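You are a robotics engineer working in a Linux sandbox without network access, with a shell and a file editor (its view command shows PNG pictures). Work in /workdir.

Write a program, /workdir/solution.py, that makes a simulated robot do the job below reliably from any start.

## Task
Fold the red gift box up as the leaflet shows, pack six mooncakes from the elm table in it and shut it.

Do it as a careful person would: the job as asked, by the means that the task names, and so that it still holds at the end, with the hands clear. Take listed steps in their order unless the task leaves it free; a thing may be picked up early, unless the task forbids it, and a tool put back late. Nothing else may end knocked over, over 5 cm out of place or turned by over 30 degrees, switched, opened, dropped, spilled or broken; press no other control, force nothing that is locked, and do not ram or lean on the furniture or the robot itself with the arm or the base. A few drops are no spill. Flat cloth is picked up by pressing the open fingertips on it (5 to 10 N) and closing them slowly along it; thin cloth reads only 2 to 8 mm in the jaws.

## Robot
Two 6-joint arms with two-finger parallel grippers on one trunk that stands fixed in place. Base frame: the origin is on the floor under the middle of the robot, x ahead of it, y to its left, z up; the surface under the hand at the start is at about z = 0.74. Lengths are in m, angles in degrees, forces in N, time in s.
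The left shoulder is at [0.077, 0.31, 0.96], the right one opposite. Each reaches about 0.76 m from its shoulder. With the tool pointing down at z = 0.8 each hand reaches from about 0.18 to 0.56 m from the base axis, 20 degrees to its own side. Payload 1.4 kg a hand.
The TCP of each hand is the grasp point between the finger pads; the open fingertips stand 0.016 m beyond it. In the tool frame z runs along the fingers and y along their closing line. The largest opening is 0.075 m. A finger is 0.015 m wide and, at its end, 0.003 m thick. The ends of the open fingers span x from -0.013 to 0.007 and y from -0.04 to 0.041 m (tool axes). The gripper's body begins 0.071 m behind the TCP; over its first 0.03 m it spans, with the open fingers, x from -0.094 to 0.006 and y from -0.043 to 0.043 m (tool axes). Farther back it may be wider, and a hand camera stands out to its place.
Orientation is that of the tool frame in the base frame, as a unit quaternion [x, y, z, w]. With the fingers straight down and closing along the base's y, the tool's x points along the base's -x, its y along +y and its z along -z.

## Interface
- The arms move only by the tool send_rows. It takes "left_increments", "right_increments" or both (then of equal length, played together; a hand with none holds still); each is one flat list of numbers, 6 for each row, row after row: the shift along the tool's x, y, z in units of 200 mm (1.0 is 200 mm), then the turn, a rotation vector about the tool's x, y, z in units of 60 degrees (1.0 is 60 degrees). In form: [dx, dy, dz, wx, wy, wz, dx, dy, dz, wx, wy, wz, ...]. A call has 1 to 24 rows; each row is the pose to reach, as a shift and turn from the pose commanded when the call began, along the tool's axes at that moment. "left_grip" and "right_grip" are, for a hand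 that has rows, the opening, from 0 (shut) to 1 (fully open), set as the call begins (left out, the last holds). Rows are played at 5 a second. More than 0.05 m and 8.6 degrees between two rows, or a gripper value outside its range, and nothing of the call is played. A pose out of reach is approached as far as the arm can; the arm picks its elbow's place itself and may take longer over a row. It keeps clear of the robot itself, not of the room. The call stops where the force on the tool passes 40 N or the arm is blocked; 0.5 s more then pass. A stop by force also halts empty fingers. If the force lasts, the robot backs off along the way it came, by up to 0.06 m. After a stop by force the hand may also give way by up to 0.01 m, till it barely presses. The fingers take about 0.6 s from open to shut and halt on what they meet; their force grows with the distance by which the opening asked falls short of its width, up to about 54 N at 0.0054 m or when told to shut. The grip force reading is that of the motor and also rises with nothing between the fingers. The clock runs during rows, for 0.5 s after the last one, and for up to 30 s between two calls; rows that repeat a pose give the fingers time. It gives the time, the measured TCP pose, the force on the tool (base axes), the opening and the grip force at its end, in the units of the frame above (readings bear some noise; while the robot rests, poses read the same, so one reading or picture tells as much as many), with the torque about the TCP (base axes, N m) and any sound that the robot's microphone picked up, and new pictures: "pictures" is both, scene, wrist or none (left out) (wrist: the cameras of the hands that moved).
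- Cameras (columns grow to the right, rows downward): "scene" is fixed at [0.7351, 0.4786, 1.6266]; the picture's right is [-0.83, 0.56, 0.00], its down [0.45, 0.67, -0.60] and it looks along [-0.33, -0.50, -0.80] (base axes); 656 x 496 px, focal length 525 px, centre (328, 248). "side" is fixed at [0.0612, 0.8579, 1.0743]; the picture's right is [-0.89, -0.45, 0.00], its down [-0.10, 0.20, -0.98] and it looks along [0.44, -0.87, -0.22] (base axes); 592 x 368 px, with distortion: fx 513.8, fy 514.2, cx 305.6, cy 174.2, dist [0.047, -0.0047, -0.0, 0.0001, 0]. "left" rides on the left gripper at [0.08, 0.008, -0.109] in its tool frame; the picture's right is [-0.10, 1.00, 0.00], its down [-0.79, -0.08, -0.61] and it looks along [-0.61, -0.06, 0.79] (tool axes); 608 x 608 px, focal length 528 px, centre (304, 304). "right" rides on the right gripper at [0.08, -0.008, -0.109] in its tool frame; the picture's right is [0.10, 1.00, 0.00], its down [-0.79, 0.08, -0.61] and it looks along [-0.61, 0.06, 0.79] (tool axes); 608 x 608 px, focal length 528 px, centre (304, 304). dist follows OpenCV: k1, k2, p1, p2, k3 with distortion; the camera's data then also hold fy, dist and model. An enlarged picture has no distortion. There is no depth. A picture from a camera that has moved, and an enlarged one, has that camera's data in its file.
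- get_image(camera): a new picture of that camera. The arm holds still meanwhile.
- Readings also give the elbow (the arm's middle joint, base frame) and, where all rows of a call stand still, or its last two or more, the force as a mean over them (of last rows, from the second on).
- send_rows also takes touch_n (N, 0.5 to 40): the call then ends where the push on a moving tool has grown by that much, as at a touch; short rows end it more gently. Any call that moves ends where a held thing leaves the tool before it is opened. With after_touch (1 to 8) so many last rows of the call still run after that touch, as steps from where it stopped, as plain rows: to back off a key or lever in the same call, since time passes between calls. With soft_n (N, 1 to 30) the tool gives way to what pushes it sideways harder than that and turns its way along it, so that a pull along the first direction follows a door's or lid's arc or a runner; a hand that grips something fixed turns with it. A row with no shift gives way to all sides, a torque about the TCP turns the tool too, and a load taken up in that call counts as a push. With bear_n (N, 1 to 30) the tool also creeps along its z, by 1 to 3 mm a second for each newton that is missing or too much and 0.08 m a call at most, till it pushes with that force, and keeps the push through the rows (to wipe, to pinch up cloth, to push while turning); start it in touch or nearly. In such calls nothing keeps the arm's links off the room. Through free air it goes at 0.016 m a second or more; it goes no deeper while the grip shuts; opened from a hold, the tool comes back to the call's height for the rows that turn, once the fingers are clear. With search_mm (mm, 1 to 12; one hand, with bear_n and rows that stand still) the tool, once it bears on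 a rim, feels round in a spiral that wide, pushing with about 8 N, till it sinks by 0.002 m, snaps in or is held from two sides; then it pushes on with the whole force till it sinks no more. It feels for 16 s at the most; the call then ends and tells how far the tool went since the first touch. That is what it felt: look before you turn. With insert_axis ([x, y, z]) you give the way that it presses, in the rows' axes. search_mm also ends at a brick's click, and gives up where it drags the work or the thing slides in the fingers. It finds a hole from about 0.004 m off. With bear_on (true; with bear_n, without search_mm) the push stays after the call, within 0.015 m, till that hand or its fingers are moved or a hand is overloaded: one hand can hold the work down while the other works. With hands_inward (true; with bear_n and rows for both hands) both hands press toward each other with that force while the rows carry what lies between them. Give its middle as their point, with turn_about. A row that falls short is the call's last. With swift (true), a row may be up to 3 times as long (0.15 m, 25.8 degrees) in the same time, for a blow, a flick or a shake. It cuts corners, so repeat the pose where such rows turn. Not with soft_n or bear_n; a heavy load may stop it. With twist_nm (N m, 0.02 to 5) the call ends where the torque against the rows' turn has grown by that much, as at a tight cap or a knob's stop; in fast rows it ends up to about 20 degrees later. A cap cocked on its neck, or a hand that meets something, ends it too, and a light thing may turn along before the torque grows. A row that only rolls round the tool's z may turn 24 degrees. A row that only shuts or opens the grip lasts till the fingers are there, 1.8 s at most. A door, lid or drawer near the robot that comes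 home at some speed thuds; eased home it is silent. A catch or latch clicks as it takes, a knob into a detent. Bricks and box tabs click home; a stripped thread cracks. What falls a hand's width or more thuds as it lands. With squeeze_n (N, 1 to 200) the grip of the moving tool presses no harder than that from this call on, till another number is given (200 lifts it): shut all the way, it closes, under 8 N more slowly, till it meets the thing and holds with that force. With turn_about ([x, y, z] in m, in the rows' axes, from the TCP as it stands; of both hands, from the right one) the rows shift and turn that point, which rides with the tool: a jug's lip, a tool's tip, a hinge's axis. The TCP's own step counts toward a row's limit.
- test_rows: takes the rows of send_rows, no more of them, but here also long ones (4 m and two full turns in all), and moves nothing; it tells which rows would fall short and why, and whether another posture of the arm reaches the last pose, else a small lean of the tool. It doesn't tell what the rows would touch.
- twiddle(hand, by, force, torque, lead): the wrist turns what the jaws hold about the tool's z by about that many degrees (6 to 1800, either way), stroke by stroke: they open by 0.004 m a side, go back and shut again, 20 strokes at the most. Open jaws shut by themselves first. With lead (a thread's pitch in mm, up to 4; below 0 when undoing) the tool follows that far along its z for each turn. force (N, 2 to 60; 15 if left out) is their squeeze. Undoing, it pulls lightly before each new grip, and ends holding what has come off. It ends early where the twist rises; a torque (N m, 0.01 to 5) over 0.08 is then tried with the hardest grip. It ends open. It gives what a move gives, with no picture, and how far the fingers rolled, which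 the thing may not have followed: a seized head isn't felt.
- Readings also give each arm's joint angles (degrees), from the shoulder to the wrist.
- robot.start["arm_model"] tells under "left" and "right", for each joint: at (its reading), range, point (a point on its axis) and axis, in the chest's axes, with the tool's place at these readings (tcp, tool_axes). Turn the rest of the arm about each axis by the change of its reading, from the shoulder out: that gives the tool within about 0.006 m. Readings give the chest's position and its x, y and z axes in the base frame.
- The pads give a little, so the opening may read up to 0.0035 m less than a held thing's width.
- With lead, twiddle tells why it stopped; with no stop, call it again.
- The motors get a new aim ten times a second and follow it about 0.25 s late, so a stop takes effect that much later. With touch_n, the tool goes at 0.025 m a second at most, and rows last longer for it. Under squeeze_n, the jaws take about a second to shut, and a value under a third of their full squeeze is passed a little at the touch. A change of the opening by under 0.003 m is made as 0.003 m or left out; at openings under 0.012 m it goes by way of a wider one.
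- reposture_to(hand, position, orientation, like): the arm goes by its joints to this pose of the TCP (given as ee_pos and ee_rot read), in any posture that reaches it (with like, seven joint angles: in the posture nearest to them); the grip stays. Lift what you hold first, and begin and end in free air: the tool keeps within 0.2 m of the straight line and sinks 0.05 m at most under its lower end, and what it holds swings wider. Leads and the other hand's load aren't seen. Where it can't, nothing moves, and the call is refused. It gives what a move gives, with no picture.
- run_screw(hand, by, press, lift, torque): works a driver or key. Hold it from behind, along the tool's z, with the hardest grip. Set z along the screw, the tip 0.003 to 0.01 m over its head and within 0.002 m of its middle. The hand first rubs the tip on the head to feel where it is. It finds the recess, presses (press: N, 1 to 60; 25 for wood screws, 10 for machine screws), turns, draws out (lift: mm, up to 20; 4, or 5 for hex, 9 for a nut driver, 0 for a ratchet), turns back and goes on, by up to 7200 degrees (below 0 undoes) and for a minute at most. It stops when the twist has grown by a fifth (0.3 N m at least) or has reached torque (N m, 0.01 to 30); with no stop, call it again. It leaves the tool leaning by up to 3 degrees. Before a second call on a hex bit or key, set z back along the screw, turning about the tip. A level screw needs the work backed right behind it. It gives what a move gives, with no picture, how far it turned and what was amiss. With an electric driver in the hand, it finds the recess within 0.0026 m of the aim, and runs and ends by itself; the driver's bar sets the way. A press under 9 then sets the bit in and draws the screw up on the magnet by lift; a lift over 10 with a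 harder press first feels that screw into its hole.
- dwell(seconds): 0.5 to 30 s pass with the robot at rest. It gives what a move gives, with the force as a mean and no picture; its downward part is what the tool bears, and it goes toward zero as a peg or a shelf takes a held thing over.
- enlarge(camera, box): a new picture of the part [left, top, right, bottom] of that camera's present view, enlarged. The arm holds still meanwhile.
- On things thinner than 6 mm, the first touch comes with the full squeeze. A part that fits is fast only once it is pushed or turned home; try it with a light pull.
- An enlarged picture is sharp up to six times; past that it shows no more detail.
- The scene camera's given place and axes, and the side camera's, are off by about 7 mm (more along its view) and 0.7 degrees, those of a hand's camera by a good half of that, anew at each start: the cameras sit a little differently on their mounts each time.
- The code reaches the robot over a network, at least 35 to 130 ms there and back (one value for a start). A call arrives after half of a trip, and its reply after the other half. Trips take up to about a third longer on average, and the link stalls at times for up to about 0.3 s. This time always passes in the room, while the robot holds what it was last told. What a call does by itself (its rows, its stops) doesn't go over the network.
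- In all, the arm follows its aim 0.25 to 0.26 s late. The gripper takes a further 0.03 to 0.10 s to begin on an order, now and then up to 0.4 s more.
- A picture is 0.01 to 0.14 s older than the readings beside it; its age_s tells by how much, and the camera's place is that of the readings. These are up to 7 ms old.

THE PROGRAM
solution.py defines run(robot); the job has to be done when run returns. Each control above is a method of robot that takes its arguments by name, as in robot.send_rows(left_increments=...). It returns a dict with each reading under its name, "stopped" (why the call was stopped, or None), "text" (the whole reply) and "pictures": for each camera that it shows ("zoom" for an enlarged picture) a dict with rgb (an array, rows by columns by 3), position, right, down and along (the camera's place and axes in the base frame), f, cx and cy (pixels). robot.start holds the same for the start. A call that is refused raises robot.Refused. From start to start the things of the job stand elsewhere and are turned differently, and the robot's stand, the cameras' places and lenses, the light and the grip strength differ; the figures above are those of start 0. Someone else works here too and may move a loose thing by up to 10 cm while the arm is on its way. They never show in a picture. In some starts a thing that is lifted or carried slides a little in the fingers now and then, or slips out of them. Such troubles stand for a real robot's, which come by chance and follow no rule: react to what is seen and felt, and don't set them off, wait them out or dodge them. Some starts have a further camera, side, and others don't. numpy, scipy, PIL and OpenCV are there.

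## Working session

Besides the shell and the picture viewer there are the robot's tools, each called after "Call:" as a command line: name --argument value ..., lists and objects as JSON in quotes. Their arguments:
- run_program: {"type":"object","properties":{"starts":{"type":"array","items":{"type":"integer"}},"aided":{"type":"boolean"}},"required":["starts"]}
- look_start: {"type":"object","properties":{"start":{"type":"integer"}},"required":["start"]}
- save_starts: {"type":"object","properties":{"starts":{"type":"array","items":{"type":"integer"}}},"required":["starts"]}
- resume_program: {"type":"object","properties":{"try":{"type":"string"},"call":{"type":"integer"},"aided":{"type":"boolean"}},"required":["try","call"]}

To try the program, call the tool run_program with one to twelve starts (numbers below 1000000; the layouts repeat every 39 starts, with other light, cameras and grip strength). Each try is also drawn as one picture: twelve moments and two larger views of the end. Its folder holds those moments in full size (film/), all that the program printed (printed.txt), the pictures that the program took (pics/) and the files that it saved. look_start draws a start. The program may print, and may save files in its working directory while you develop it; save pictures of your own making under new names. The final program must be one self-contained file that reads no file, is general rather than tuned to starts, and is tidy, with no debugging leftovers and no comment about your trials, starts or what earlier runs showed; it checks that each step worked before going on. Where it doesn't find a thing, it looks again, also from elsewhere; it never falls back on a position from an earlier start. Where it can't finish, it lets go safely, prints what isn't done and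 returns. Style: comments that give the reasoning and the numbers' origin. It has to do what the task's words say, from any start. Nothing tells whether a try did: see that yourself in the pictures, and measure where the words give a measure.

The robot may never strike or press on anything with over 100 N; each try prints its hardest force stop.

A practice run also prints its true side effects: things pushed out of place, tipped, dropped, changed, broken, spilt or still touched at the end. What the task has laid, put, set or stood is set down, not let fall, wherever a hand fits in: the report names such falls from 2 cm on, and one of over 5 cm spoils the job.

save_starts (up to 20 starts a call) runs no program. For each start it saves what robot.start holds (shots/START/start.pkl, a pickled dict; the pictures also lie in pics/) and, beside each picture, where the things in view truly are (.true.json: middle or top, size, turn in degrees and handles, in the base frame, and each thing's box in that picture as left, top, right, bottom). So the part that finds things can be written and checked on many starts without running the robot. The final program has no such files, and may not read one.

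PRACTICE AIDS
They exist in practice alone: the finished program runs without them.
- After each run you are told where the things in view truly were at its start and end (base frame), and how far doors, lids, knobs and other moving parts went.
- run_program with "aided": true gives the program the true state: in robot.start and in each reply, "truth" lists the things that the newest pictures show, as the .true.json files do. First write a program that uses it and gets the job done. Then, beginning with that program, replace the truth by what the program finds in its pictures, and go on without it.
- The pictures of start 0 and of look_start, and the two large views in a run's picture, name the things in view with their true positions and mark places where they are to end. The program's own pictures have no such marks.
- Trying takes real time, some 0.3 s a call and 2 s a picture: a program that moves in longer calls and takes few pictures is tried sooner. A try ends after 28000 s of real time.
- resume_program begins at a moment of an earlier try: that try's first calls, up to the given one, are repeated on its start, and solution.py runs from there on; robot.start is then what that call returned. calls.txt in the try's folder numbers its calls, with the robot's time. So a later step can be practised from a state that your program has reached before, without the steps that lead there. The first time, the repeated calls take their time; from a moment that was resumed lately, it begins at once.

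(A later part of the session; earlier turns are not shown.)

```bash
cd /workdir; sed -n 1,520p src/6_steps.py
```

```text
# ------------------------------------------------------------------------------------------------
# Taking hold of card. A crease is stiff up to some 25 degrees and soft beyond. Let go, it springs
# back to about 0.58 of the angle at which it was held, if that lasted 8 s or more; so a panel that
# is to stand square by itself is held near 147 degrees.

FLAT = np.eye(4)
SETTING = 9
OVER = 147
PANEL_LENGTH = {"side": 41.1 * MM, "inner": 40.1 * MM, "flap": 32.5 * MM}
SLANTS, FLIPS = (0, -20, 20, -35, 35, -50, 50), (1, -1)
AZIMUTHS = range(0, 360, 30)
FRONT, LID, EARS = ("front", "rim", "inner"), ("back", "lid", "flap"), ("front ear", "back ear")


def corner_rise(slant):
    """A slanted finger stands on a corner of its end, so its middle is higher."""
    return 4 * MM * abs(np.sin(np.radians(slant)))


class Bite:
    """A way for the jaws to take a panel: where along its crease, how slanted, and which way round."""

    def __init__(self, name, along, slant, flip):
        self.name, self.along, self.slant, self.flip = name, along, slant, flip
        self.axis = PANELS[name][2]
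        self.out = cross(Z, self.axis)
        self.touch = (name, PANELS[name][0])

    def axes(self, slant):
        """The fingers on the flat panel's faces, pointing at its crease."""
        z = turn(Z, slant) @ -self.out
        return np.column_stack([cross(self.flip * Z, z), self.flip * Z, z])

    def held(self, folds, out, floor=FLAT, width=0.004, force=NONE):
        """The panel between the jaws, their tips so far out from the crease."""
        T = floor @ motion_of(self.name, folds) @ pose(self.axes(self.slant), on_panel(self.name, self.along, out))
        return Key(T, width, force, folds=folds, touch=self.touch, floor=floor)

    def edge(self, folds, floor):
        length_of_panel = PANEL_LENGTH[self.name if self.name in PANEL_LENGTH else self.name[0]]
        return apply(floor @ motion_of(self.name, folds), on_panel(self.name, self.along, length_of_panel, -CARD / 2))

    def lift(self, shape, lean, push, loads):
        """Keys that take a panel off the table; shape gives the carton's folds and floor along the way.

        The outer finger lands beside the free edge and lifts it by friction. The edge hangs on a
        corner of the finger's end, so once there is room below, the hand slants and skews to walk
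        that corner under it. Then the card slides in between the fingers.
        """
        clear, keys = 0.024 * 0.2 / self.edge(*shape(0.2))[2], []
        for share, width, depth, slant, skew in (
                (0, 0.07, 0, 0, -6), (0.8 * clear, 0.06, 0, 0, -6), (clear, 0.06, 0, self.slant, -6),
                (clear + 0.06, 0.045, 0, self.slant, 5), (0.6, 0.03, 0, self.slant, 2),
                (1, 0.019, 0, self.slant, 0), (1, 0.019, 0.024, self.slant, 0)):
            folds, floor = shape(share)
            edge = self.edge(folds, floor)
            rise = unit(self.edge(*shape(share + 0.01)) - edge)
            force = push * cross(self.axis, rise) + np.interp(share, [0, 0.4, 1], [0, *loads]) * rise
            R = turn(self.axis, 83 - (lean - 7) * share ** 2) @ turn(self.out, skew * np.sign(self.slant))
            tip = edge + R @ (width / 2 * Z - (depth - corner_rise(slant)) * self.out)
            keys.append(Key(pose(R @ self.axes(slant), tip), width, force, -self.flip * width / 2 * Y, folds, self.touch, floor))
        beside = keys[0].but(0.012 * self.out, force=-6 * Z)
        return [beside.slack(0.05 * Z), beside, keys[0].but(force=keys[0].force - 4 * Z)] + keys[1:]

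    def straddle(self, width, inside, press=8):
        """Both fingertips level with the floor, the inner one bearing on it so far inside the crease."""
        return self.held({self.name: 90}, 0).but(
            self.out * (width / 2 - inside) + (CARD / 2 + 1.25 * corner_rise(self.slant)) * Z,
            width=width, force=-press * Z, at=self.flip * width / 2 * Y, folds={})


LIFT_KEYS = 9
SIDE_HOLD = 0.022  # nearer to the crease, the inner finger would jam in the fold


def take_edge(cell, side, keys):
    """Play a lift and shut the jaws on the card."""
    cell.land(side, keys[1])
    cell.do(side, keys[2], pace=(0.008, 6, 3))
    for key in keys[3:LIFT_KEYS]:
        cell.do(side, key, pace=(0.012, 4, 5), grip=key.width)
    cell.pinch(side, key.but(force=key.force / 2))


def astride(bite, folds):
    """The open jaws on both sides of a side's crease; the floor has to be pinned only if the side lies low."""
    key = bite.straddle(0.066, 0.012)
    return key if folds[bite.name] < 42 else key.slack(0.018 * Z)


def take_side(cell, side, bite):
    """The outer finger wipes a side upright as the jaws shut. Gives their distance from the crease.

    Up to some 60 degrees the side's edge sticks to the pad and lifts the hand, so the push stays on.
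    """
    key = astride(bite, cell.belief.folds)
    if key.force.any():
        cell.land(side, key)
        for width, inside in ((0.04, 0.008), (0.02, 0.006), (0.01, 0.004)):
            key = bite.straddle(width, inside, 12)
            cell.do(side, key, grip=width, hold=2)
    else:
        cell.do(side, key)
        key = bite.held({bite.name: 90}, SIDE_HOLD, force=-2 * Z)
    cell.pinch(side, key)
    return np.clip(cell.tip(side)[2, 3] - CARD / 2, 0.014, 0.032)


def beak(wall, outer, across, force, slant, flip, folds=(), along=0.0):
    """The jaws at the front or back wall, seen from the side, in mm.

    outer is the outer fingertip, out from the box's middle and up; across leads from it to the
    other fingertip, inward and up; the force is inward and up too.
    """
    s = 1 if wall == "back" else -1
    outer, across = MM * np.array([0, s * outer[0], outer[1]]), MM * np.array([0, -s * across[0], across[1]])
    R = turn(X, angle_about(-s * Y, across, X) + 90 * s) @ Bite(wall, 0, slant, flip).axes(slant)
    T = pose(R, outer + across / 2 + corner_rise(slant) * Z + along * X)
    return Key(T, length(across), (0, -s * force[0], force[1]), folds=folds, touch=FRONT + LID)


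def outside(name, out, folds, off=0):
    """The y and z of a point so far out on a panel's outer face and so far off it, all in mm."""
    return apply(motion_of(name, folds), on_panel(name, 0, out * MM, -CARD / 2 - off * MM))[1:] / MM


def pressing(point, tilt, azimuth, roll, width, force, **rest):
    """The fingertips bearing on a level face."""
    R = aim(heading(azimuth, tilt), -heading(azimuth + roll))
    return Key(pose(R, np.asarray(point) + corner_rise(tilt) * Z), width, -force * Z, **rest)


# ------------------------------------------------------------------------------------------------
# The helping hand. The blank weighs next to nothing, so all but the sides need it held down.

class Hold(Task):
    """Both open fingertips bear on card that still lies flat."""

    def __init__(self, cell, places, force, tilts=(0, 15, 30)):
        super().__init__(cell)
        self.grid, self.force = [places, tilts, AZIMUTHS, (0, 180)], force

    def keys(self, y, *lean):
        key = pressing([0, y, CARD], *lean, 0.06, self.force, touch=("floor",) + FRONT + LID)
        return [key.slack(0.07 * Z), key]

    def cost(self, y, tilt, azimuth, roll):
        return tilt / 300 + (tilt == 0 and roll > 0)

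    def take_hold(self, way):
        self.cell.land(way.side, self.keys(*way.how)[1])

    def release(self, way):
        above, key = self.keys(*way.how)
        self.cell.do(way.side, key.slack(), above)

    def leave(self, way, rival):
        self.release(way)
        self.cell.travel({way.side: self.cell.lookouts(way.side, rival.swept)[0]})


class Pin(Hold):
    """The shut fingers bear on the far side, near enough to its crease to keep it flat while the floor tips."""

    def __init__(self, cell):
        super().__init__(cell, (0.045, 0.02, -0.02, -0.045), 16)
        self.grid[1:] = (5, 20, 35), AZIMUTHS, (0, -90, 90)

    def keys(self, y, *lean):
        key = pressing([-0.105, y, CARD], *lean, 0, self.force, touch=("floor", ("side", FAR)),
                       folds={("side", FAR): RaiseSides.TIPPED}, floor=tipped(RaiseSides.TIPPED))
        return [key.slack(0.05 * Z, folds={}, floor=FLAT), key]

    def cost(self, y, tilt, azimuth, roll):
        return tilt / 300


class Clamp(Hold):
    """The jaws hold the finished front wall, which is stiff, from above."""

    THICKNESS = 9.4 * MM

    def __init__(self, cell):
        Task.__init__(self, cell)
        self.grid = [SLANTS, FLIPS, (0, -0.04, 0.04)]

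    def keys(self, slant, flip, along):
        key = beak("front", (83, 26), (24, 0), (0, 0), slant, flip, along=along)
        return [key.but(0.05 * Z), key]

    def cost(self, slant, flip, along):
        return abs(slant) / 300 + 2 * abs(along)

    def take_hold(self, way):
        key = self.keys(*way.how)[1]
        self.cell.do(way.side, key, hold=1)
        self.cell.pinch(way.side, key, self.THICKNESS)

    def release(self, way):
        self.cell.let_go(way.side, self.keys(*way.how)[1], 0.024)


# ------------------------------------------------------------------------------------------------
# The leaflet's steps. Each one says what it expects of the creases; the next look finds the truth.

def tipped(angle):
    """The floor's motion when it tips about the far side's crease."""
    return spin(HINGES["side", FAR], -angle)


class RaiseSides(Task):
    """Lift the near edge with the far side pinned: that creases both sides, so that fingers get behind them."""

    TIPPED = 57
    grid = [((30, 30), (38, 22)), (55, 74), (0, -0.03, 0.03), (-30, 30), FLIPS]
    together = [(np.s_[:LIFT_KEYS + 1], ALL)]

    def __init__(self, cell):
        super().__init__(cell)
        self.helper = Pin(cell)

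    def keys(self, lift, release, *how):
        near, far, (tilt, lean) = ("side", NEAR), ("side", FAR), lift
        bite = Bite(near, *how)
        eased = bite.held({near: release}, 0.022)
        return (bite.lift(lambda u: ({near: 5 * u, far: tilt * u}, tipped(tilt * u)), lean, 4, (0.9, 1.5))
                + [bite.held({near: a, far: self.TIPPED}, 0.022, tipped(b)) for a, b in ((20, self.TIPPED), (50, 20), (80, 6))]
                + [bite.held({near: 95}, 0.022, force=-4 * Z), eased, eased.but(back=0.05, width=0.03)])

    def cost(self, lift, release, *how):
        """The side is best let go where it will rest, but near the robot's beam the hand can't lie so flat."""
        return (release - 55) / 150

    def do(self, way, aid):
        cell, side, keys = self.cell, way.side, self.approach(way, aid)
        take_edge(cell, side, keys)
        keys = keys[LIFT_KEYS:]
        cell.do(side, keys[0])
        cell.wait(7)
        self.helper.leave(aid, way)
        cell.belief.expect({("side", NEAR): 53, ("side", FAR): 28})
        cell.do(side, *keys[1:3])
        cell.do(side, keys[3], pace=SLOW)
        cell.wait(4)
        cell.do(side, keys[4])
        cell.let_go(side, keys[4], 0.03)


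class FoldSide(Task):
    """Pinch a side from above and lay it over onto the floor; pressed down, the table takes the reaction.

    A side that leans out holds its front ear up, and the front wall's rim would jam on that. Once the
    ears are in, they meet the floor just past square, so then the side is only held upright for a while.
    """

    grid = [(0, -0.045, 0.045), SLANTS, FLIPS]

    def __init__(self, cell, s, ears_in=False):
        self.cell, self.panel, self.name = cell, ("side", s), ("upright" if ears_in else "side", s)
        self.over = 92 if ears_in else OVER + 2 + 2 * min(cell.goes[self.name], 2)

    def keys(self, *how, out=SIDE_HOLD):
        bite = Bite(self.panel, *how)
        start, eased = astride(bite, self.folds), bite.held({self.panel: 88}, out + 0.002)
        return ([start.slack((0.065 - start.T[2, 3]) * Z), start]
                + [bite.held({self.panel: a}, out, force=-4 * Z) for a in np.linspace(min(self.over, 105), self.over, 3)]
                + [eased, eased.but(back=0.05, width=0.03)])

    def cost(self, along, slant, flip):
        return abs(slant) / 400 + abs(along)

    def do(self, way, aid):
        cell, side, s = self.cell, way.side, self.panel[1]
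        self.approach(way, aid)
        keys = self.keys(*way.how, out=take_side(cell, side, Bite(self.panel, *way.how)))
        # Flat ears meet the floor before the side is quite over, and stay bent back a little.
        cell.belief.expect({self.panel: 87, **{(ear, s): -12 for ear in EARS if self.folds[ear, s] < 20}})
        cell.do(side, *keys[2:5])
        cell.wait(SETTING)
        cell.do(side, keys[5])
        cell.let_go(side, keys[5], 0.03)


class FoldTab(Task):
    """An ear or a wing: the jaws come round it, shut, turn it over, bring it back to square and open."""

    def do(self, way, aid):
        cell, side, keys = self.cell, way.side, self.approach(way, aid)
        cell.do(side, keys[1], hold=1)
        cell.pinch(side, keys[2])
        cell.belief.expect({self.name: 0.58 * keys[5].folds[self.name]})
        cell.do(side, *keys[3:6], pace=(0.012, 7.5, 12))
        cell.check_grip(side)
        cell.wait(SETTING)
        cell.do(side, keys[6], pace=(0.02, 7.5, 12))
        cell.let_go(side, keys[6], 0.022)
        self.helper.release(aid)


class FoldEar(FoldTab):
    """The wrist may start part of the way round, with the jaws opened wider, to spare its roll."""

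    def __init__(self, cell, name):
        self.cell, self.name = cell, name
        # At a pinch the front wall pushes its ears home as it rises; the back wall would jam on its own.
        self.grid = [(OVER,) if name[0] == "back ear" else (OVER, 135), (0, 12, 24, 36), FLIPS, (0, 18, 34)]
        folds = self.folds
        places = (-0.1, -0.135) * (abs(folds["front"]) < 8) + (0.16, 0.19, 0.22) * (abs(folds["back"] + folds["lid"]) < 8)
        self.helper = Hold(cell, places or (0,), 16)

    def keys(self, over, lean, flip, ahead):
        wall, rest = PANELS[self.name][0], self.folds[self.name]
        bite = Bite(self.name, 0, -self.name[1] * PANELS[self.name][2][0] * (90 - lean), flip)
        # A finger's heel slopes out at 36 degrees. Where it faces the crease, it has to clear the side.
        out = 0.024 + 0.017 * np.tan(np.radians(36 - lean)) * (bite.axes(bite.slant)[:, 0] @ bite.out > 0)

        def at(angle, width=0.004):
            return bite.held({wall: self.folds[wall], self.name: angle}, out, width=width)

        first, skew = rest + ahead, np.tan(np.radians(ahead))
        start = at(first, 0.028 + 0.03 * skew)
        start = start.but(-flip * start.T[:3, 1] * (out + 0.004) * skew, folds={})
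        return ([start.but(back=0.05), start] + [at(a) for a in np.linspace(first, over, 4)]
                + [at(86), at(86, 0.022).but(back=0.05)])

    def cost(self, over, lean, flip, ahead):
        return (OVER - over) / 40 + ahead / 200 + lean / 400


class CreaseRim(Task):
    """Crease the rim before the wall goes up: it is the stiffer of the two creases and would stay flat."""

    sides = ("left",)
    grid = [(12, 20), (0, -0.018, 0.018), (-30, 30), FLIPS]
    together = [(np.s_[:LIFT_KEYS + 1], ALL)]
    # The front, rim and inner creases, and the push inward and down. With the front wall upright
    # against the sides, the push bends the rim more than the crease beyond it; then the wall is laid
    # down again over it.
    STAGES = ((70, 10, 9, 1, 4), (82, 13, 13, 1, 4), (90, 16, 15, 2.5, 10), (90, 22, 17, 4.5, 18), (86, 38, 14, 4, 16),
              (60, 62, 14, 0, 12), (30, 88, 12, 0, 10), (4, 112, 10, 0, 11), (28, 58, 4, 0, 0))

    def __init__(self, cell):
        super().__init__(cell)
        self.helper = Hold(cell, (0.025, 0.046), 22)

    def keys(self, lean, *how):
        def shape(u):
            return {"front": 58 * u, "rim": 9 * min(u / 0.45, 1), "inner": 7 * min(u / 0.45, 1)}, FLAT

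        bite = Bite("inner", *how)
        keys = [bite.held(dict(zip(FRONT, stage)), 0.024, force=stage[3] * Y - stage[4] * Z) for stage in self.STAGES]
        return bite.lift(shape, lean, 4.5, (4, 2.5)) + keys + [keys[-1].but(back=0.05, width=0.03)]

    def do(self, way, aid):
        cell, side, keys = self.cell, way.side, self.approach(way, aid)
        take_edge(cell, side, keys)
        keys = keys[LIFT_KEYS:]
        cell.do(side, keys[0], pace=SLOW)
        self.helper.leave(aid, way)
        cell.belief.expect({"front": 23, "rim": 63, "inner": 3})
        for key in keys[1:-2]:
            cell.do(side, key, pace=CREEP, hold=1)
        cell.wait(SETTING)
        cell.do(side, keys[-2])
        cell.let_go(side, keys[-2], 0.03)


class RollFront(Task):
    """The outer finger pushes the front wall upright; the other rides on the inner wall and rolls it down.

    While the inner wall slopes by less than some 55 degrees, its edge would stick to the pad, so the
    jaws narrow before the fingertip has slid past it. From 62 degrees on the tabs scrape over the floor
    and lever the rim up. Higher up, the pad's friction would stop that, so the jaws shut low.
    """

    sides = ("left",)
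    grid = [SLANTS[:5], FLIPS]
    # The outer fingertip, the way to the other, the push, and the creases as they then are.
    STAGES = (((162, 65), (27, 36), (0, 0), ()), ((162, 11), (27, 36), (0, 0), ()), ((140, 11), (27, 36), (0, 0), ()),
              ((120, 17), (27, 36), (1, 0), (36, 68, 4)), ((97, 21), (27, 36), (2, 0), (50, 70, 4)),
              ((85, 24), (27, 36), (5, 0), (70, 65, 4)), ((76, 26), (27, 36), (6, 0), (90, 60, 3)),
              ((76, 26), (32, 27), (6, -1), (90, 75, 4)), ((76, 25), (33, 17), (6, -3), (90, 92, 8)),
              ((76, 23), (33, 9), (6, -4), (90, 96, 25)), ((76, 19), (30.6, 5), (5, -5), (90, 97, 35)),
              ((76, 16), (27.7, 3), (4, -5), (90, 97, 45)), ((76, 6), (28, 0), (3, -5), (90, 97, 55)),
              ((76, 6), (24, 0), (2, -3), (90, 92, 66)), ((76, 6), (19, 0), (1, -2), (90, 82, 86)),
              ((77, 6), (13, 0), (0, -1), (90, 70, 108)))

    def __init__(self, cell):
        super().__init__(cell)
        self.helper = Hold(cell, (0.04, 0.058), 16, (0, 15, 30, 42))

    def keys(self, slant, flip):
        keys = [beak("front", *stage[:3], slant, flip, zip(FRONT, stage[3])) for stage in self.STAGES]
        top = keys[-1].but(0.02 * Z, force=-21 * Z)
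        return keys + [top, top.but([0, 0.002, 0.018], width=0, force=-18 * Z)]

    def cost(self, slant, flip):
        return abs(slant) / 200

    def do(self, way, aid):
        cell, side, (*keys, top, rim), extra = self.cell, way.side, self.approach(way, aid), 0
        cell.do(side, *keys[1:3])
        cell.do(side, *keys[3:7], pace=CREEP, hold=2)
        for key in keys[7:]:
            for go in range(6):
                cell.do(side, key.but(force=key.force - extra * Z), pace=CREEP, hold=1, grip=key.width if go else None)
                # An ear that stands proud holds the roof up, and with it the hand; that takes more push.
                high, wide = cell.tip(side)[2, 3] - key.T[2, 3], cell.hands[side].width - key.width
                extra = np.clip(extra + 500 * (high - 0.002), 0, 17)
                if go and high < 0.004 and wide < 0.002:
                    break
                if go > 1 and wide > 0.004 and key.width < 0.026:
                    raise Trouble("the inner wall has jammed")
        cell.belief.expect({**LOCKED, "rim": 72, "inner": 106})
        for squeeze in (17, 25, 34):
            if cell.clicks < 2:
                self.lock(side, keys[-1], top, squeeze)
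        cell.let_go(side, top)
        if cell.clicks < 2:
            # The tabs may be in the slots' mouths by now, and then a press on the rim sends them home.
            cell.do(side, rim.slack(0.012 * Z), grip=0, hold=2)
            cell.land(side, rim)
            cell.wait(1)
            cell.do(side, rim.slack(), rim.slack(0.03 * Z))
        self.helper.release(aid)
        if cell.clicks < 2:
            raise Trouble("the tabs haven't clicked")

    def lock(self, side, low, top, squeeze):
        """Squeezed flat, the inner wall has its tabs over their slots; a push from higher up drags them in.

        For that the outer pad has to slide, so the squeeze is eased first.
        """
        cell, free = self.cell, {"grip": 0.014, "squeeze_n": FULL_SQUEEZE, "hold": 3}
        cell.do(side, low, pace=SLOW, hold=1)
        cell.do(side, low, grip=0, squeeze_n=squeeze, hold=12)
        cell.do(side, low, **free)
        if cell.clicks >= 2:
            return
        cell.do(side, top.slack(), pace=SLOW, hold=1)
        cell.do(side, top.slack(), grip=0, squeeze_n=squeeze, hold=9)
        cell.do(side, top.slack(), grip=0, squeeze_n=10, hold=3)
        for force in (6, 12, 18, 23):
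            if cell.clicks < 2 and cell.tip(side)[2, 3] > 0.009:
                cell.do(side, top.but(force=-force * Z), pace=(0.004, 3, 3), hold=3)
        # Opened while it still pushes, the hand would hit the floor.
        here = Key(cell.tip(side))
        cell.do(side, here, hold=1)
        cell.do(side, here, **free)


class LiftLid(Task):
    """Take the flap's edge off the table and pull it up, which creases the lid and the back wall."""

    sides = ("right",)
    grid = [(14, 22), (0, -0.04, 0.04), (-30, 30), FLIPS]

    def __init__(self, cell):
        super().__init__(cell)
        self.helper = Hold(cell, (0.02, 0.035), 26)

    def keys(self, lean, *how):
        def shape(u):
            soft = np.interp(u, [0, 0.6, 1], [0, 1, 0.45])
            return {"back": 50 * u - 12 * soft, "lid": 11 * soft, "flap": 1.5 * soft}, FLAT

        bite = Bite("flap", *how)
        eased = bite.held({"back": 30, "lid": 26}, 0.017)
        return bite.lift(shape, lean, 4, (1.5, 0.5)) + [bite.held({"back": 60, "lid": 25}, 0.017, force=12 * Z),
                                                        eased, eased.but(back=0.05, width=0.03)]

    def do(self, way, aid):
        cell, side, keys = self.cell, way.side, self.approach(way, aid)
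        take_edge(cell, side, keys)
        cell.belief.expect({"back": 31, "lid": 22})
        cell.do(side, keys[-3])
        cell.wait(5)
        cell.do(side, keys[-2])
        cell.let_go(side, keys[-2], 0.03)
        self.helper.release(aid)


class FoldWing(FoldTab):
    """The lid follows the hand easily, so it may be raised or lowered to suit the wrist."""

    sides = ("right",)
    grid = [(25, 45, 55, 65, 80), FLIPS, (0, 25, 50), (0, -10, 10)]
    place = (0.42, 0.06, 156)

    def __init__(self, cell, name):
        self.cell, self.name, self.helper = cell, name, Clamp(cell)

    def keys(self, slant, flip, ahead, raised):
        sign, rest = PANELS[self.name][2][1], self.folds
        bite = Bite(self.name, sign * 0.036, -sign * slant, flip)

        def at(angle, raised=0, width=0.004):
            return bite.held({"back": rest["back"] + raised, "lid": rest["lid"], self.name: angle}, 0.018, width=width)

        now, first = at(rest[self.name]).T, min(rest[self.name] + ahead, 100)
        start = at(first, width=0.03 + 0.0003 * ahead)
        start = start.but(now[:3, 3] - start.T[:3, 3], folds={})
        return [start.but(-0.05 * now[:3, 2]), start, at(first), at((first + 115) / 2, raised / 2), at(115, raised),
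                at(OVER, raised), at(86), at(86, width=0.022).but(back=0.05)]

    def cost(self, slant, flip, ahead, raised):
        return ahead / 300 + abs(raised) / 200


class FoldFlap(FoldTab):
    """The flap is left short of square: its spring against the front wall is what keeps the lid shut."""

    sides = ("right",)
    grid = [(30, 20, 10), (0, -0.04, 0.04), SLANTS, FLIPS]
    name, place = "flap", (0.42, 0.06, 166)

    def __init__(self, cell):
        self.cell, self.helper = cell, Clamp(cell)
```

```bash
cd /workdir; sed -n 520,991p src/6_steps.py; cat src/7_main.py
```

```text
        self.cell, self.helper = cell, Clamp(cell)

    def keys(self, low, *how):
        bite, rest = Bite("flap", *how), self.folds
        start = bite.held(rest, 0.016, width=0.034)

        def at(raised, angle, **rest):
            return bite.held({"back": raised / 2, "lid": raised / 2, "flap": angle}, 0.017, **rest)

        return [start.but(back=0.05), start, start.but(width=0.004),
                at((low + rest["back"] + rest["lid"]) / 2, max(60, rest["flap"])), at(low, 95),
                at(low, 120, force=2 * Y - 2 * Z), at(45, 68), at(45, 68, width=0.022).but(back=0.05)]

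    def cost(self, low, along, slant, flip):
        return (30 - low) / 200 + abs(slant) / 400


def shut_by(gap, flap=70):
    """The creases with the lid so many degrees short of level."""
    return {"back": 88, "lid": 92 - gap, "flap": flap}


class PushLid(Task):
    """The shut fingers sweep the back wall upright from behind, push the lid over, and brace the wall."""

    grid = [(45, 55), SLANTS[:5], FLIPS]

    def keys(self, lean, *how):
        def finger(point, tilt, force, folds):
            return beak("back", point, 2 * heading(90 - tilt)[1::-1], force, *how, folds)

        def on(back, lid, out, tilt, force=(0, 0), off=1):
            folds = {"back": back, "lid": lid}
            return finger(outside("lid", out, folds, off), tilt, force, folds)

        back, lid = self.folds["back"], self.folds["lid"]
        if lid < 40:
            behind = np.interp(back + lid, [30, 60], [0, 28])  # a lid that stands high may still be sinking back
            sweep = [on(back, lid, 175, 55, off=25 + behind), on(back, lid, 112, 55, off=22 + behind),
                     on(max(back, 30), 40, 108, 55), on(max(back, 45), 55, 85, 52, (1, 0)),
                     on(58, 52, 40, 50, (3, 0)), finger((87, 31), 48, (6, 0), {"back": 72, "lid": 35}),
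                     finger((76, 28), 45, (7, 0), {"back": 90, "lid": 30}),
                     on(88, -8, 60, 50, off=25), on(88, 2, 110, 50, off=8),
                     on(88, 30, 80, 45, (4, -3), 0), on(88, 48, 73, 42, (2.7, -2.7), 0), on(88, 60, 65, 42, (1.8, -3), 0)]
        else:
            # A lid that has been shut before gives way sooner than the wall, and its wings would land
            # on the back ears. So it is pushed close to its crease.
            sweep = [on(back, lid, 90, 55, off=45), on(back, lid, 28, 52, off=20)] + [
                on(np.interp(u, [0, 4], [back, 88]), np.interp(u, [0, 4, 8], [lid, max(lid, 54), 63]), 28, 48,
                   (np.interp(u, [0, 4, 8, 9], [1, 7, 7, 2]), np.interp(u, [0, 3, 8], [0, -1, -7])), 0) for u in range(10)]
        return sweep + [on(88, 66, 52, 42, off=30)] + [
            finger(point, lean, (force, 0), shut_by(20))
            for point, force in (((110, 85), 0), ((105, 27), 0), ((77, 27), 1), ((77, 27), 8), ((100, 32), 0), ((120, 90), 0))]

    def cost(self, lean, slant, flip):
        return abs(slant) / 200


class ShutLid(Task):
    """The left hand lays one finger's face on the flap and the other's tip on the lid, and turns both down.

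    So pushed the flap stands well past square, and its edge passes inside the front wall. Before
    that, this hand bears on the front wall's outer edge so that the right one can't push the box away.
    """

    sides = ("left",)
    grid = [SLANTS[:5], FLIPS]
    together = [(np.s_[1:2], np.s_[:12]), (np.s_[2:6], np.s_[11:12]), (np.s_[5:6], np.s_[12:15]), (np.s_[6:12], np.s_[15:17])]
    place = FoldFlap.place
    TUCKED, SPAN, PACE = 108, 70, (0.008, 6, 6)

    def __init__(self, cell):
        super().__init__(cell)
        self.helper = PushLid(cell)

    def keys(self, slant, flip):
        def key(gap, force, short=0, up=0):
            folds, cover = shut_by(gap, self.TUCKED), self.SPAN * np.sin(np.radians(self.TUCKED - 90)) - CARD / 2 / MM
            tip = outside("flap", cover, folds)
            normal = outside("flap", cover, folds, 1) - tip
            tip = tip + short * (outside("lid", 1, folds) - outside("lid", 0, folds)) + (0, up)
            key = beak("front", tip * [-1, 1], -self.SPAN * normal, force, slant, flip,
                       folds if short < 10 else shut_by(gap))
            return key.but(at=key.width / 2 * np.sign(key.T[1, 1]) * Y)

        def rocked(gap, angle, force, up=0):
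            """Lifted straight off, the outer finger would drag the flap out; so the inner one stays and presses."""
            inner = outside("lid", 138 - self.SPAN * np.cos(np.radians(self.TUCKED - 90)), shut_by(gap)) + (0, up)
            across = self.SPAN * heading(angle - gap)[:2]
            key = beak("front", (inner - across) * [-1, 1], across, force, slant, flip, shut_by(gap, 90 + max(angle, 0)))
            return key.but(at=key.width / 2 * np.sign(key.T[1, 1]) * Y)

        seat, ready = beak("front", (76, 36), (7, 7.5), (0, -8), slant, flip), key(18, (0, 0), 36, 65)
        return [seat.slack([0, -0.012, 0.04]), seat, seat.slack([0, -0.04, 0.004], 0.022), ready.but(-0.05 * Y), ready,
                key(18, (0, -3), 36), key(19, (2, -3), 14), key(22, (7, -4)), key(15, (7, -4.5)), key(7, (7, -4.5)),
                rocked(6, 9, (2, -8)), rocked(1, -4, (0, -9)), rocked(1, -4, (0, 0), 60)]

    def cost(self, slant, flip):
        return abs(slant) / 300

    def do(self, way, aid):
        cell, left = self.cell, self.keys(*way.how)
        cell.travel({"left": left[0], "right": self.helper.keys(*aid.how)[0].but(width=0)})
        cell.glance("left")
        right = self.helper.keys(*aid.how)
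        cell.do("left", left[1].slack(back=0.006), left[1].slack(-0.002 * Z), left[1], pace=SLOW)
        cell.do("right", right[1])
        for part in (right[2:7], right[7:12]):
            cell.both({"right": part, "left": [left[1].but(force=left[1].force - key.force * Y) for key in part]},
                      (0.012, 6, 6))
            cell.wait(4)
        cell.belief.expect({"back": 90, "lid": 58})
        cell.do("left", left[1].slack(), left[1].slack(back=0.022), *left[2:4])
        cell.do("left", left[4], grip=left[4].width, hold=1)
        cell.hands["left"].anchor()
        cell.glance("left")
        cell.do("left", left[5], pace=SLOW)
        cell.do("right", *right[12:15])
        cell.hands["right"].anchor()
        cell.do("right", right[15])
        cell.both({"left": left[6:7], "right": right[15:16]}, self.PACE)
        for extra in (0, 2, 4):
            for key in left[7:10]:
                cell.both({"left": [key.but(force=key.force + extra * Y)],
                           "right": [right[16].but(force=right[16].force - extra * Y)]}, self.PACE, hold=1)
            # If the flap has landed on the rim, it holds the hand some 12 mm too high.
            if cell.tip("left")[2, 3] < key.T[2, 3] + 0.006:
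                break
        cell.belief.expect({"back": 86, "lid": 92, "flap": 87})
        cell.both({"left": left[10:12], "right": [right[16].but(force=right[16].force / k) for k in (2, 4)]}, self.PACE)
        cell.wait(3)
        cell.both({"left": [left[11].slack(), left[12]], "right": right[17:]}, STEADY)


class PressLid(Task):
    """Press the lid home near its front edge."""

    grid = [(0, 15, 30), AZIMUTHS]

    def keys(self, tilt, azimuth):
        key = pressing([0, -0.042, 0.045], tilt, azimuth, 0, 0, 10, touch=LID)
        return [key.slack(0.06 * Z), key.slack(0.004 * Z), key]

    def cost(self, tilt, azimuth):
        return tilt / 200

    def do(self, way, aid):
        cell, keys = self.cell, self.approach(way, aid)
        cell.do(way.side, *keys[1:], pace=(0.008, 6, 4))
        cell.belief.expect({"back": 86, "lid": 95, "flap": 85})
        cell.wait(4)
        cell.do(way.side, *keys[1::-1])


# ------------------------------------------------------------------------------------------------
# Moving the box to where the wrists can reach round it. The box frame stays put during a move.

def moved(key, motion, share, **changes):
    part = blend(on_table(0, 0, 0), shift(TABLE * Z) @ motion, share)
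    part = shift(-TABLE * Z) @ part
    return key.but(T=part @ key.T, floor=part, **changes)


class Drag(Task):
    """The flat blank slides under the fingertips of both hands, though by less than half of their way."""

    sides = ("left",)
    PRESS, FOLLOWS, STRIDES = 7, 0.45, (2, 1.4, 0.8)

    def __init__(self, cell, goal, places=(-0.095, -0.05)):
        super().__init__(cell)
        self.goal, self.motion = goal, inverse(cell.belief.box) @ goal
        self.grid = [places, (0, 0.05), (5, 20, 35), range(90, 271, 45), (0, 180)]
        self.helper = Drag(cell, goal, (0.2, 0.16)) if places[0] < 0 else None

    def keys(self, y, x, *lean):
        key = pressing([x, y, CARD], *lean, 0.03, self.PRESS, touch=("floor",) + FRONT + LID)
        way = apply(self.motion, key.T[:3, 3]) - key.T[:3, 3]
        pull = key.force + 0.4 * self.PRESS * way / max(length(way), 0.02)  # the table's friction
        end = moved(key, self.motion, 1)
        return [key.slack(0.05 * Z), key] + [moved(key, self.motion, u, force=pull) for u in (0.2, 0.6, 1)] + [end.slack(0.05 * Z)]

    def cost(self, y, x, tilt, azimuth, roll):
        return tilt / 200

    def do(self, way, aid):
        cell, keys = self.cell, {way.side: self.keys(*way.how), aid.side: self.helper.keys(*aid.how)}
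        cell.travel({side: keys[side][0] for side in keys})
        cell.glance(way.side)
        cell.both({side: [k[1].slack(0.005 * Z), k[1].slack(-0.004 * Z), k[1]] for side, k in keys.items()})
        cell.both({side: k[2:5] for side, k in keys.items()}, (0.015, 6, 6), hold=1)
        cell.both({side: [k[4].slack(), k[5]] for side, k in keys.items()}, STEADY)
        cell.belief.box = blend(cell.belief.box, self.goal, self.FOLLOWS)
        cell.belief.loosen(0.03)


class Carry(Task):
    """Once a wall stands, one hand slides the box by it."""

    FOLLOWS, STRIDES = 1, (1, 0.55)

    def __init__(self, cell, goal):
        super().__init__(cell)
        self.goal, self.motion = goal, inverse(cell.belief.box) @ goal
        walls = [("side", s) for s in (NEAR, FAR) if self.folds["side", s] > 15]
        self.grid = [["front"] if cell.belief.locked else walls, (0, -0.04, 0.04), SLANTS, FLIPS]

    def keys(self, wall, along, slant, flip):
        if wall == "front":
            above, down = Clamp(self.cell).keys(slant, flip, along)
            key = down
        else:
            bite = Bite(wall, along, slant, flip)
            down, key = astride(bite, self.folds), bite.held({wall: 90}, SIDE_HOLD)
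            above = down.slack((0.065 - down.T[2, 3]) * Z)
        end = moved(key, self.motion, 1)
        return ([above, down] + [moved(key.but(0.002 * Z), self.motion, u) for u in (0, 0.33, 0.67, 1)]
                + [end, end.but(back=0.05, width=0.026)])

    def cost(self, wall, along, slant, flip):
        return abs(slant) / 300 + 2 * abs(along) + 0.3 * (self.folds[wall] < 45)

    def do(self, way, aid):
        cell, side, keys, (wall, *how) = self.cell, way.side, self.approach(way, aid), way.how
        if wall == "front":
            cell.do(side, keys[1], hold=1)
            cell.pinch(side, keys[1], Clamp.THICKNESS)
        else:
            take_side(cell, side, Bite(wall, *how))
            cell.belief.expect({wall: max(self.folds[wall], 48)})
        cell.do(side, *keys[2:7], pace=(0.012, 4, 8), hold=2)
        cell.let_go(side, keys[6])
        cell.belief.box = self.goal
        cell.belief.loosen(0.01)


GOOD, AMPLE = 0.45, 0.65  # a plan that scores less is a reason for a move; one that scores more can't gain by it
PLACES = grid(np.arange(0.36, 0.52, 0.03), np.arange(-0.06, 0.13, 0.03), range(140, 213, 8))


def in_the_way(cell, goal):
    """The cakes that the box would touch as it slides to a pose.

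    None where it would touch the leaflet or the wall, or where its middle would leave the table.
    """
    room, box = cell.room, cell.belief.box
    outline = apply(fold(np.degrees(cell.belief["folds"]))[RIM_PANEL[::3]], RIM_AT[::3])
    poses = blend(box, goal, np.linspace(0, 1, 9))
    points = spread(poses, outline)

    def tight(gaps):
        return gaps[-1] <= min(0.012, gaps[0] + 0.002) or gaps.min() <= min(0.008, gaps[0] - 0.002)

    if tight(np.min([cdist(points[:, ::3].reshape(-1, 3), room.leaflet).reshape(9, -1).min(1) - 0.003,
                     points[..., 1].min(1) - room.end - 0.01,
                     points[..., 0].mean(1) - room.edge - 0.025, poses[:, 0, 3] - room.edge - 0.045], 0)):
        return None
    return [cake for cake in room.loose if tight(from_cakes(points, cake[None]).min(1))]


def better_place(cell, task, now):
    """A move of the box after which a task scores clearly better than now, as a task with its plan; else None.

    Where cakes bar the only good way, the task is to put one of them aside.
    """
    box, best, to_beat, tests, options = cell.belief.box, None, -1, 0, []
    here = np.array([*box[:2, 3], yaw_of(box) % 360])
    costs = (length((PLACES - task.place) / [0.4, 0.5, 200]) + length((PLACES - here) / [2, 2, 800])
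             + 3 * np.maximum(cell.room.edge + 0.105 - PLACES[:, 0], 0))  # the floor had better not overhang
    for place, cost in zip(PLACES, costs):
        goal = on_table(*place)
        cakes = in_the_way(cell, goal) if length((place - here) / [0.02, 0.02, 6]) >= 1 else None
        if cakes is not None and (not cakes or now < 0.2):
            options.append((cost + 0.3 * len(cakes), goal, cakes))
    mover = Drag if max(cell.belief.folds["side", s] for s in (NEAR, FAR)) < 15 else Carry
    for cost, goal, cakes in sorted(options, key=lambda option: option[0]):
        if AMPLE - cost <= to_beat or tests >= 90:
            break
        tests += 1
        with cell.room.without(cakes):
            score = min(task.plan(goal, 16)[0], AMPLE)
        for stride in mover.STRIDES if score > max(now + 0.12, to_beat + cost) else ():
            with cell.room.without(cakes):
                move = mover(cell, blend(box, goal, stride))
                plan = move.plan(box, 20)
            if cakes and plan[0] > 0.2:
                move = MoveCake(cell, cakes[:1], resting_places(cell, cakes[0], goal))
                plan = move.plan(box)
            if plan[0] > 0.2:
                worth = score - cost - (1 - stride * mover.FOLLOWS) / 3
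                if worth > to_beat:
                    best, to_beat = (move, plan), worth
                break
            tests += 3
    return best


# ------------------------------------------------------------------------------------------------
# The cakes. Held with the same tilt at both ends of its way, a cake is set down level.

TILTS = (-20, -10, 0, 8, 18, 30, 40, 46, 50)  # any flatter, and the camera would touch the table
CAKE_SQUEEZE = 4                              # cakes keep a dent from 7 N on


class Put(Task):
    """The jaws round the upper part of a cake, whose top is given in the box frame."""

    grid = [TILTS, range(60, 301, 15)]
    place = FoldFlap.place

    def __init__(self, cell, top):
        self.cell, self.top, self.name = cell, top, (type(self).__name__, *np.round(top[:2], 1))
        self.by_tilt = {(side, way.how[0]): way for side in SIDES for way in self.ways(cell.belief.box, side, 120)[::-1]}

    def grasp(self, tilt, azimuth, width):
        tip = self.top - 0.017 * Z + 0.007 * heading(azimuth) * np.sin(np.radians(tilt))
        return Key(pose(aim(heading(azimuth, tilt), -heading(azimuth)), tip), width, touch=("floor",))

    def keys(self, *how):
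        key = self.grasp(*how, 0.054)
        return [key.but(0.055 * Z), key.but(0.025 * Z), key]


class Pick(Put):
    def __init__(self, cell, cake):
        self.cake = cake
        with cell.room.without([cake]):
            super().__init__(cell, apply(inverse(cell.belief.box), cake))

    def keys(self, *how):
        key = self.grasp(*how, 0.068)
        return [key.but(0.03 * Z, back=0.06), key.but(0.03 * Z), key]

    def pairs(self, put):
        """The ways to take this cake and to set it down that go together, each with its score."""
        return [(min(way.score, put.by_tilt[tilt].score), way, put.by_tilt[tilt])
                for tilt, way in self.by_tilt.items() if tilt in put.by_tilt]


def carriage(cell, side, start, end):
    """Keys from over one place to over another, with their margin and their cost.

    A cake may slip, so it goes round the lid and no higher than it and the hand have to.
    """
    box, folds, hand = cell.belief.box, cell.belief.folds, cell.hands[side]
    outline = apply(fold(np.degrees(cell.belief["folds"]))[RIM_PANEL], RIM_AT)
    cakes, rises, options = cell.room.all_cakes(box), np.arange(0, 0.13, 0.015), []
    tops, a, b = apply(inverse(box), cakes), start.T[:3, 3], end.T[:3, 3]

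    def judge(shares, places, heights, berth):
        turns = turn(Z, shares * yaw_of(end.T @ inverse(start.T))) @ start.T[:3, :3]
        keys = [Key(T, 2 * CAKE_RADIUS) for T in pose(turns, np.column_stack([places, heights]))]
        batch = Batch(keys, folds)
        q = cell.joints(side, batch, box)[0]
        clear = cell.clearance(side, batch, np.arange(len(keys)), box, q, q, cakes, berth)[0]
        return np.fmin(hand.spare(q), clear), keys

    for via in [(a + b)[:2] / 2, *grid((0.17, -0.17), (a[1], a[1] / 2))]:
        corners = np.array([a[:2], via, (via[0], (via[1] + b[1]) / 2), b[:2]])
        run = np.r_[0, np.cumsum(length(np.diff(corners, axis=0)))]
        shares = np.linspace(0, 1, int(run[-1] / 0.02) + 2)
        places = np.column_stack([np.interp(shares * run[-1], run, corners[:, k]) for k in (0, 1)])
        berth = np.minimum(0.25 * run[-1] * np.minimum(shares, 1 - shares), 0.012)
        below = np.maximum(np.where(cdist(places, outline[:, :2]) < 0.04, outline[:, 2], 0).max(1),
                           np.where(cdist(places, tops[:, :2]) < 0.062, tops[:, 2], 0).max(1, initial=0))
        heights = (below + 0.011 + a[2])[:, None] + rises
        shares_, places_, berth_ = (np.repeat(values, len(rises), 0) for values in (shares, places, berth))
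        margins = judge(shares_, places_, heights.ravel(), berth_)[0].reshape(heights.shape)
        lowest = np.argmax(margins > np.minimum(margins.max(1, keepdims=True) - 0.1, AMPLE), 1)
        heights = ndimage.maximum_filter1d(heights[:, 0] + rises[lowest], 3)
        margins, keys = judge(shares, places, heights, berth)
        options.append((margins.min(), 2 * heights.max() + 0.3 * run[-1], keys))
    return max(options, key=lambda option: min(option[0], AMPLE) - option[1])


def resting_places(cell, cake, goal):
    """The nearest free places for a cake that an arm reaches well, clear of the box's way to a goal.

    Other things lie on the table's left part, so there only a place where a cake has been will do.
    """
    room, box = cell.room, cell.belief.box
    places = grid(np.arange(room.edge + 0.05, 0.62, 0.03), np.arange(room.end + 0.07, 0.2, 0.03), [cake[2]])
    places = np.vstack([places, *room.vacated])
    motions = blend(box, goal, np.linspace(0, 1, 5))[:, None] @ fold(np.degrees(cell.belief["folds"]))
    with room.without([cake]):
        gaps = np.min([from_panels(motions, places).min((0, 1)) - 0.055, from_cakes(places, room.all_cakes(box)) - 0.045,
                       cdist(places, room.leaflet).min(1) - 0.08, length(places - cake) - 0.04], 0)
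    reach = length(abs(places[:, :2]) - [0.06, 0.3])  # from the nearer arm's foot
    order = np.argsort(length(places - cake) + 3 * np.maximum(abs(reach - 0.39) - 0.09, 0))
    return list(apply(inverse(box), places[order][gaps[order] > 0][:8]))


class MoveCake(Task):
    """Carry one of some cakes to one of some places, which are given in the box frame."""

    def __init__(self, cell, cakes, places):
        super().__init__(cell)
        self.picks = [Pick(cell, cake) for cake in cakes]
        with cell.room.without(cakes if len(cakes) == 1 else []):
            self.puts = [Put(cell, place) for place in places]

    def course(self, way, aid):
        with self.cell.room.without([way.task.cake]):
            return carriage(self.cell, way.side, way.task.keys(*way.how)[2], aid.task.keys(*aid.how)[2])

    def plan(self, box, count=8):
        def worth(score, way, aid):
            """Cakes that lie far off need a flat hand, for which the box has room only early on."""
            return min(score, AMPLE) - abs(way.how[0] - 18) / 400 + 0.1 * way.task.cake[0]

        options = [(-9, -9, None, None)]
        pairs = [pair for pick in self.picks for put in self.puts for pair in pick.pairs(put)]
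        for score, way, aid in sorted(pairs, key=lambda pair: -worth(*pair))[:count]:
            margin, cost, _ = self.course(way, aid)
            options.append((worth(min(score, margin), way, aid) - cost, min(score, margin), way, aid))
        return max(options, key=lambda option: option[0])[1:]

    def do(self, way, aid):
        cell, room, side, pick = self.cell, self.cell.room, way.side, way.task
        cell.travel({other(side): cell.lookouts(other(side), np.concatenate([way.swept, aid.swept]))[0],
                     side: pick.keys(*way.how)[0]})
        room.notice(cell.belief, cell.belief.admit(cell.picture(side)))
        near = [cake for cake in room.loose if length(cake - pick.cake) < 0.025]
        if not near:
            raise Trouble("a cake isn't where it was")
        pick.cake, pick.top = near[0], apply(inverse(cell.belief.box), near[0])
        picks, puts, keys = pick.keys(*way.how), aid.task.keys(*aid.how), self.course(way, aid)[2]
        cell.do(side, *picks[1:], pace=(0.014, 6, 8), hold=1)
        room.loose = [cake for cake in room.loose if cake is not pick.cake]
        cell.pinch(side, picks[2], 2 * CAKE_RADIUS, CAKE_SQUEEZE)
        try:
            cell.do(side, *keys, pace=(0.03, 7, 12), hold=1, holding=True)
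            cell.hands[side].anchor()
            cell.check_grip(side, 2 * CAKE_RADIUS)
            if in_tray(aid.task.top):
                cell.glance(side)
            cell.do(side, puts[2], pace=SLOW, hold=1, holding=True)
        except Trouble:
            # A cake that is still held goes back, or it would fall when the jaws open.
            if cell.hands[side].width > 0.03:
                nearest = np.argmin([length((key.T - cell.tip(side))[:3, 3]) for key in keys])
                cell.do(side, *keys[nearest::-1], picks[2], hold=1)
            raise
        cell.do(side, puts[2], grip=puts[2].width, squeeze_n=FULL_SQUEEZE, hold=2)
        if in_tray(aid.task.top):
            room.packed.append(aid.task.top)
        else:
            room.loose.append(apply(cell.belief.box, aid.task.top))
        room.vacated.append(pick.cake)
        cell.do(side, *puts[1::-1])


class Pack(MoveCake):
    """Bring a cake to the next free spot; one that has fallen into the box comes first."""

    def __init__(self, cell):
        room = cell.room
        strays = [cake for cake in room.loose if in_tray(apply(inverse(cell.belief.box), cake))]
        super().__init__(cell, strays[:1] or room.loose, room.free_spots()[:1])
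        self.name = f"cake {len(room.packed) + 1}"

    def detour(self, now):
        """Where no wrist can do it in one go: a move of a cake or of the box that helps, with its plan; else None."""
        cell, box, put = self.cell, self.cell.belief.box, self.puts[0]
        for pick in self.picks:
            places = [place for place in resting_places(cell, pick.cake, box)
                      if any(pair[0] > max(now + 0.12, GOOD) for pair in Pick(cell, apply(box, place)).pairs(put))]
            move = MoveCake(cell, [pick.cake], places)
            plan = move.plan(box)
            if plan[0] > now + 0.12:
                return move, plan
        return better_place(cell, put, put.plan(box)[0])


# ------------------------------------------------------------------------------------------------
# The job.

GOES = 7  # at any one step


def next_task(cell):
    """The first of the leaflet's steps that the creases show to be undone; None when the box is shut."""
    folds, goes = cell.belief.folds, cell.goes

    def short(name, wanted, enough):
        """After two goes at a crease, a smaller angle has to do."""
        return folds[name] < (wanted if goes[name] < 2 else enough)

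    opening = 180 - folds["back"] - folds["lid"]
    if not cell.belief.locked:
        if min(folds["side", s] for s in (NEAR, FAR)) < 12:
            return RaiseSides(cell)
        for s in (NEAR, FAR):
            # Laying a side over would crush an ear that is in already.
            if short(("side", s), 84, 78) and max(folds[ear, s] for ear in EARS) < 20:
                return FoldSide(cell, s)
        creased = folds["rim"] + folds["inner"] > 35
        for (ear, wanted, enough), s in itertools.product((("back ear", 81, 72), ("front ear", 72, 55)), (NEAR, FAR)):
            hidden = ear == "front ear" and goes["RollFront"]
            if short((ear, s), enough if creased else wanted, enough) and not hidden:
                return FoldEar(cell, (ear, s))
        if not creased:
            return CreaseRim(cell)
        for s in (NEAR, FAR):
            if folds["side", s] < 82.5 and goes["upright", s] <= goes["RollFront"]:
                return FoldSide(cell, s, ears_in=True)
        return RollFront(cell)
    if opening < 15 and len(cell.room.packed) >= len(SPOTS):
        return PressLid(cell) if opening > 4 or not goes["PressLid"] else None
    if opening > 150 and not cell.room.packed and folds["flap"] < 30:
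        return LiftLid(cell)
    for name in (("wing", FAR), ("wing", NEAR)):
        if short(name, 81, 72):
            return FoldWing(cell, name)
    if short("flap", 56, 45):
        return FoldFlap(cell)
    return Pack(cell) if len(cell.room.packed) < len(SPOTS) else ShutLid(cell)


def advance(cell, task):
    """Do a task, or move the box if the task has too little room where the box stands."""
    goes, (score, way, aid) = cell.goes, task.plan(cell.belief.box)
    if score < GOOD - 0.1 * goes["moves", task.name] and goes["moves", task.name] < 5:
        move = task.detour(score) if isinstance(task, Pack) else better_place(cell, task, score)
        if move:
            goes["moves", task.name] += 1
            task, (score, way, aid) = move
    goes[task.name] += 1
    if score < -0.8:
        raise Trouble("no way is free")
    try:
        task.do(way, aid)
    except Trouble:
        cell.tried.update((its.task.name, its.side, its.how) for its in (way, aid) if its)
        raise


def run(robot):
    cell = Cell(robot)
    try:
        cell.calibrate()
        for _ in range(90):
            # A cake that isn't known could be swept off the table by the box.
            if cell.room.missing and (cell.goes["search"] < 4 or not cell.room.loose):
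                with contextlib.suppress(Trouble):
                    cell.seek_cakes()
            task = next_task(cell)
            if task is None:
                return
            if cell.goes[task.name] >= GOES:
                raise Trouble(f"{task.name} doesn't work out")
            went_well = True
            try:
                advance(cell, task)
            except Trouble as trouble:
                print(f"{task.name}: {trouble}")
                went_well = False
                cell.back_off()
            if cell.clicks >= 2:
                cell.belief.lock()
            cell.look(went_well)
        raise Trouble("it takes too many steps")
    except Trouble as trouble:
        cell.back_off()
        print(f"Not done: {trouble}.")
```

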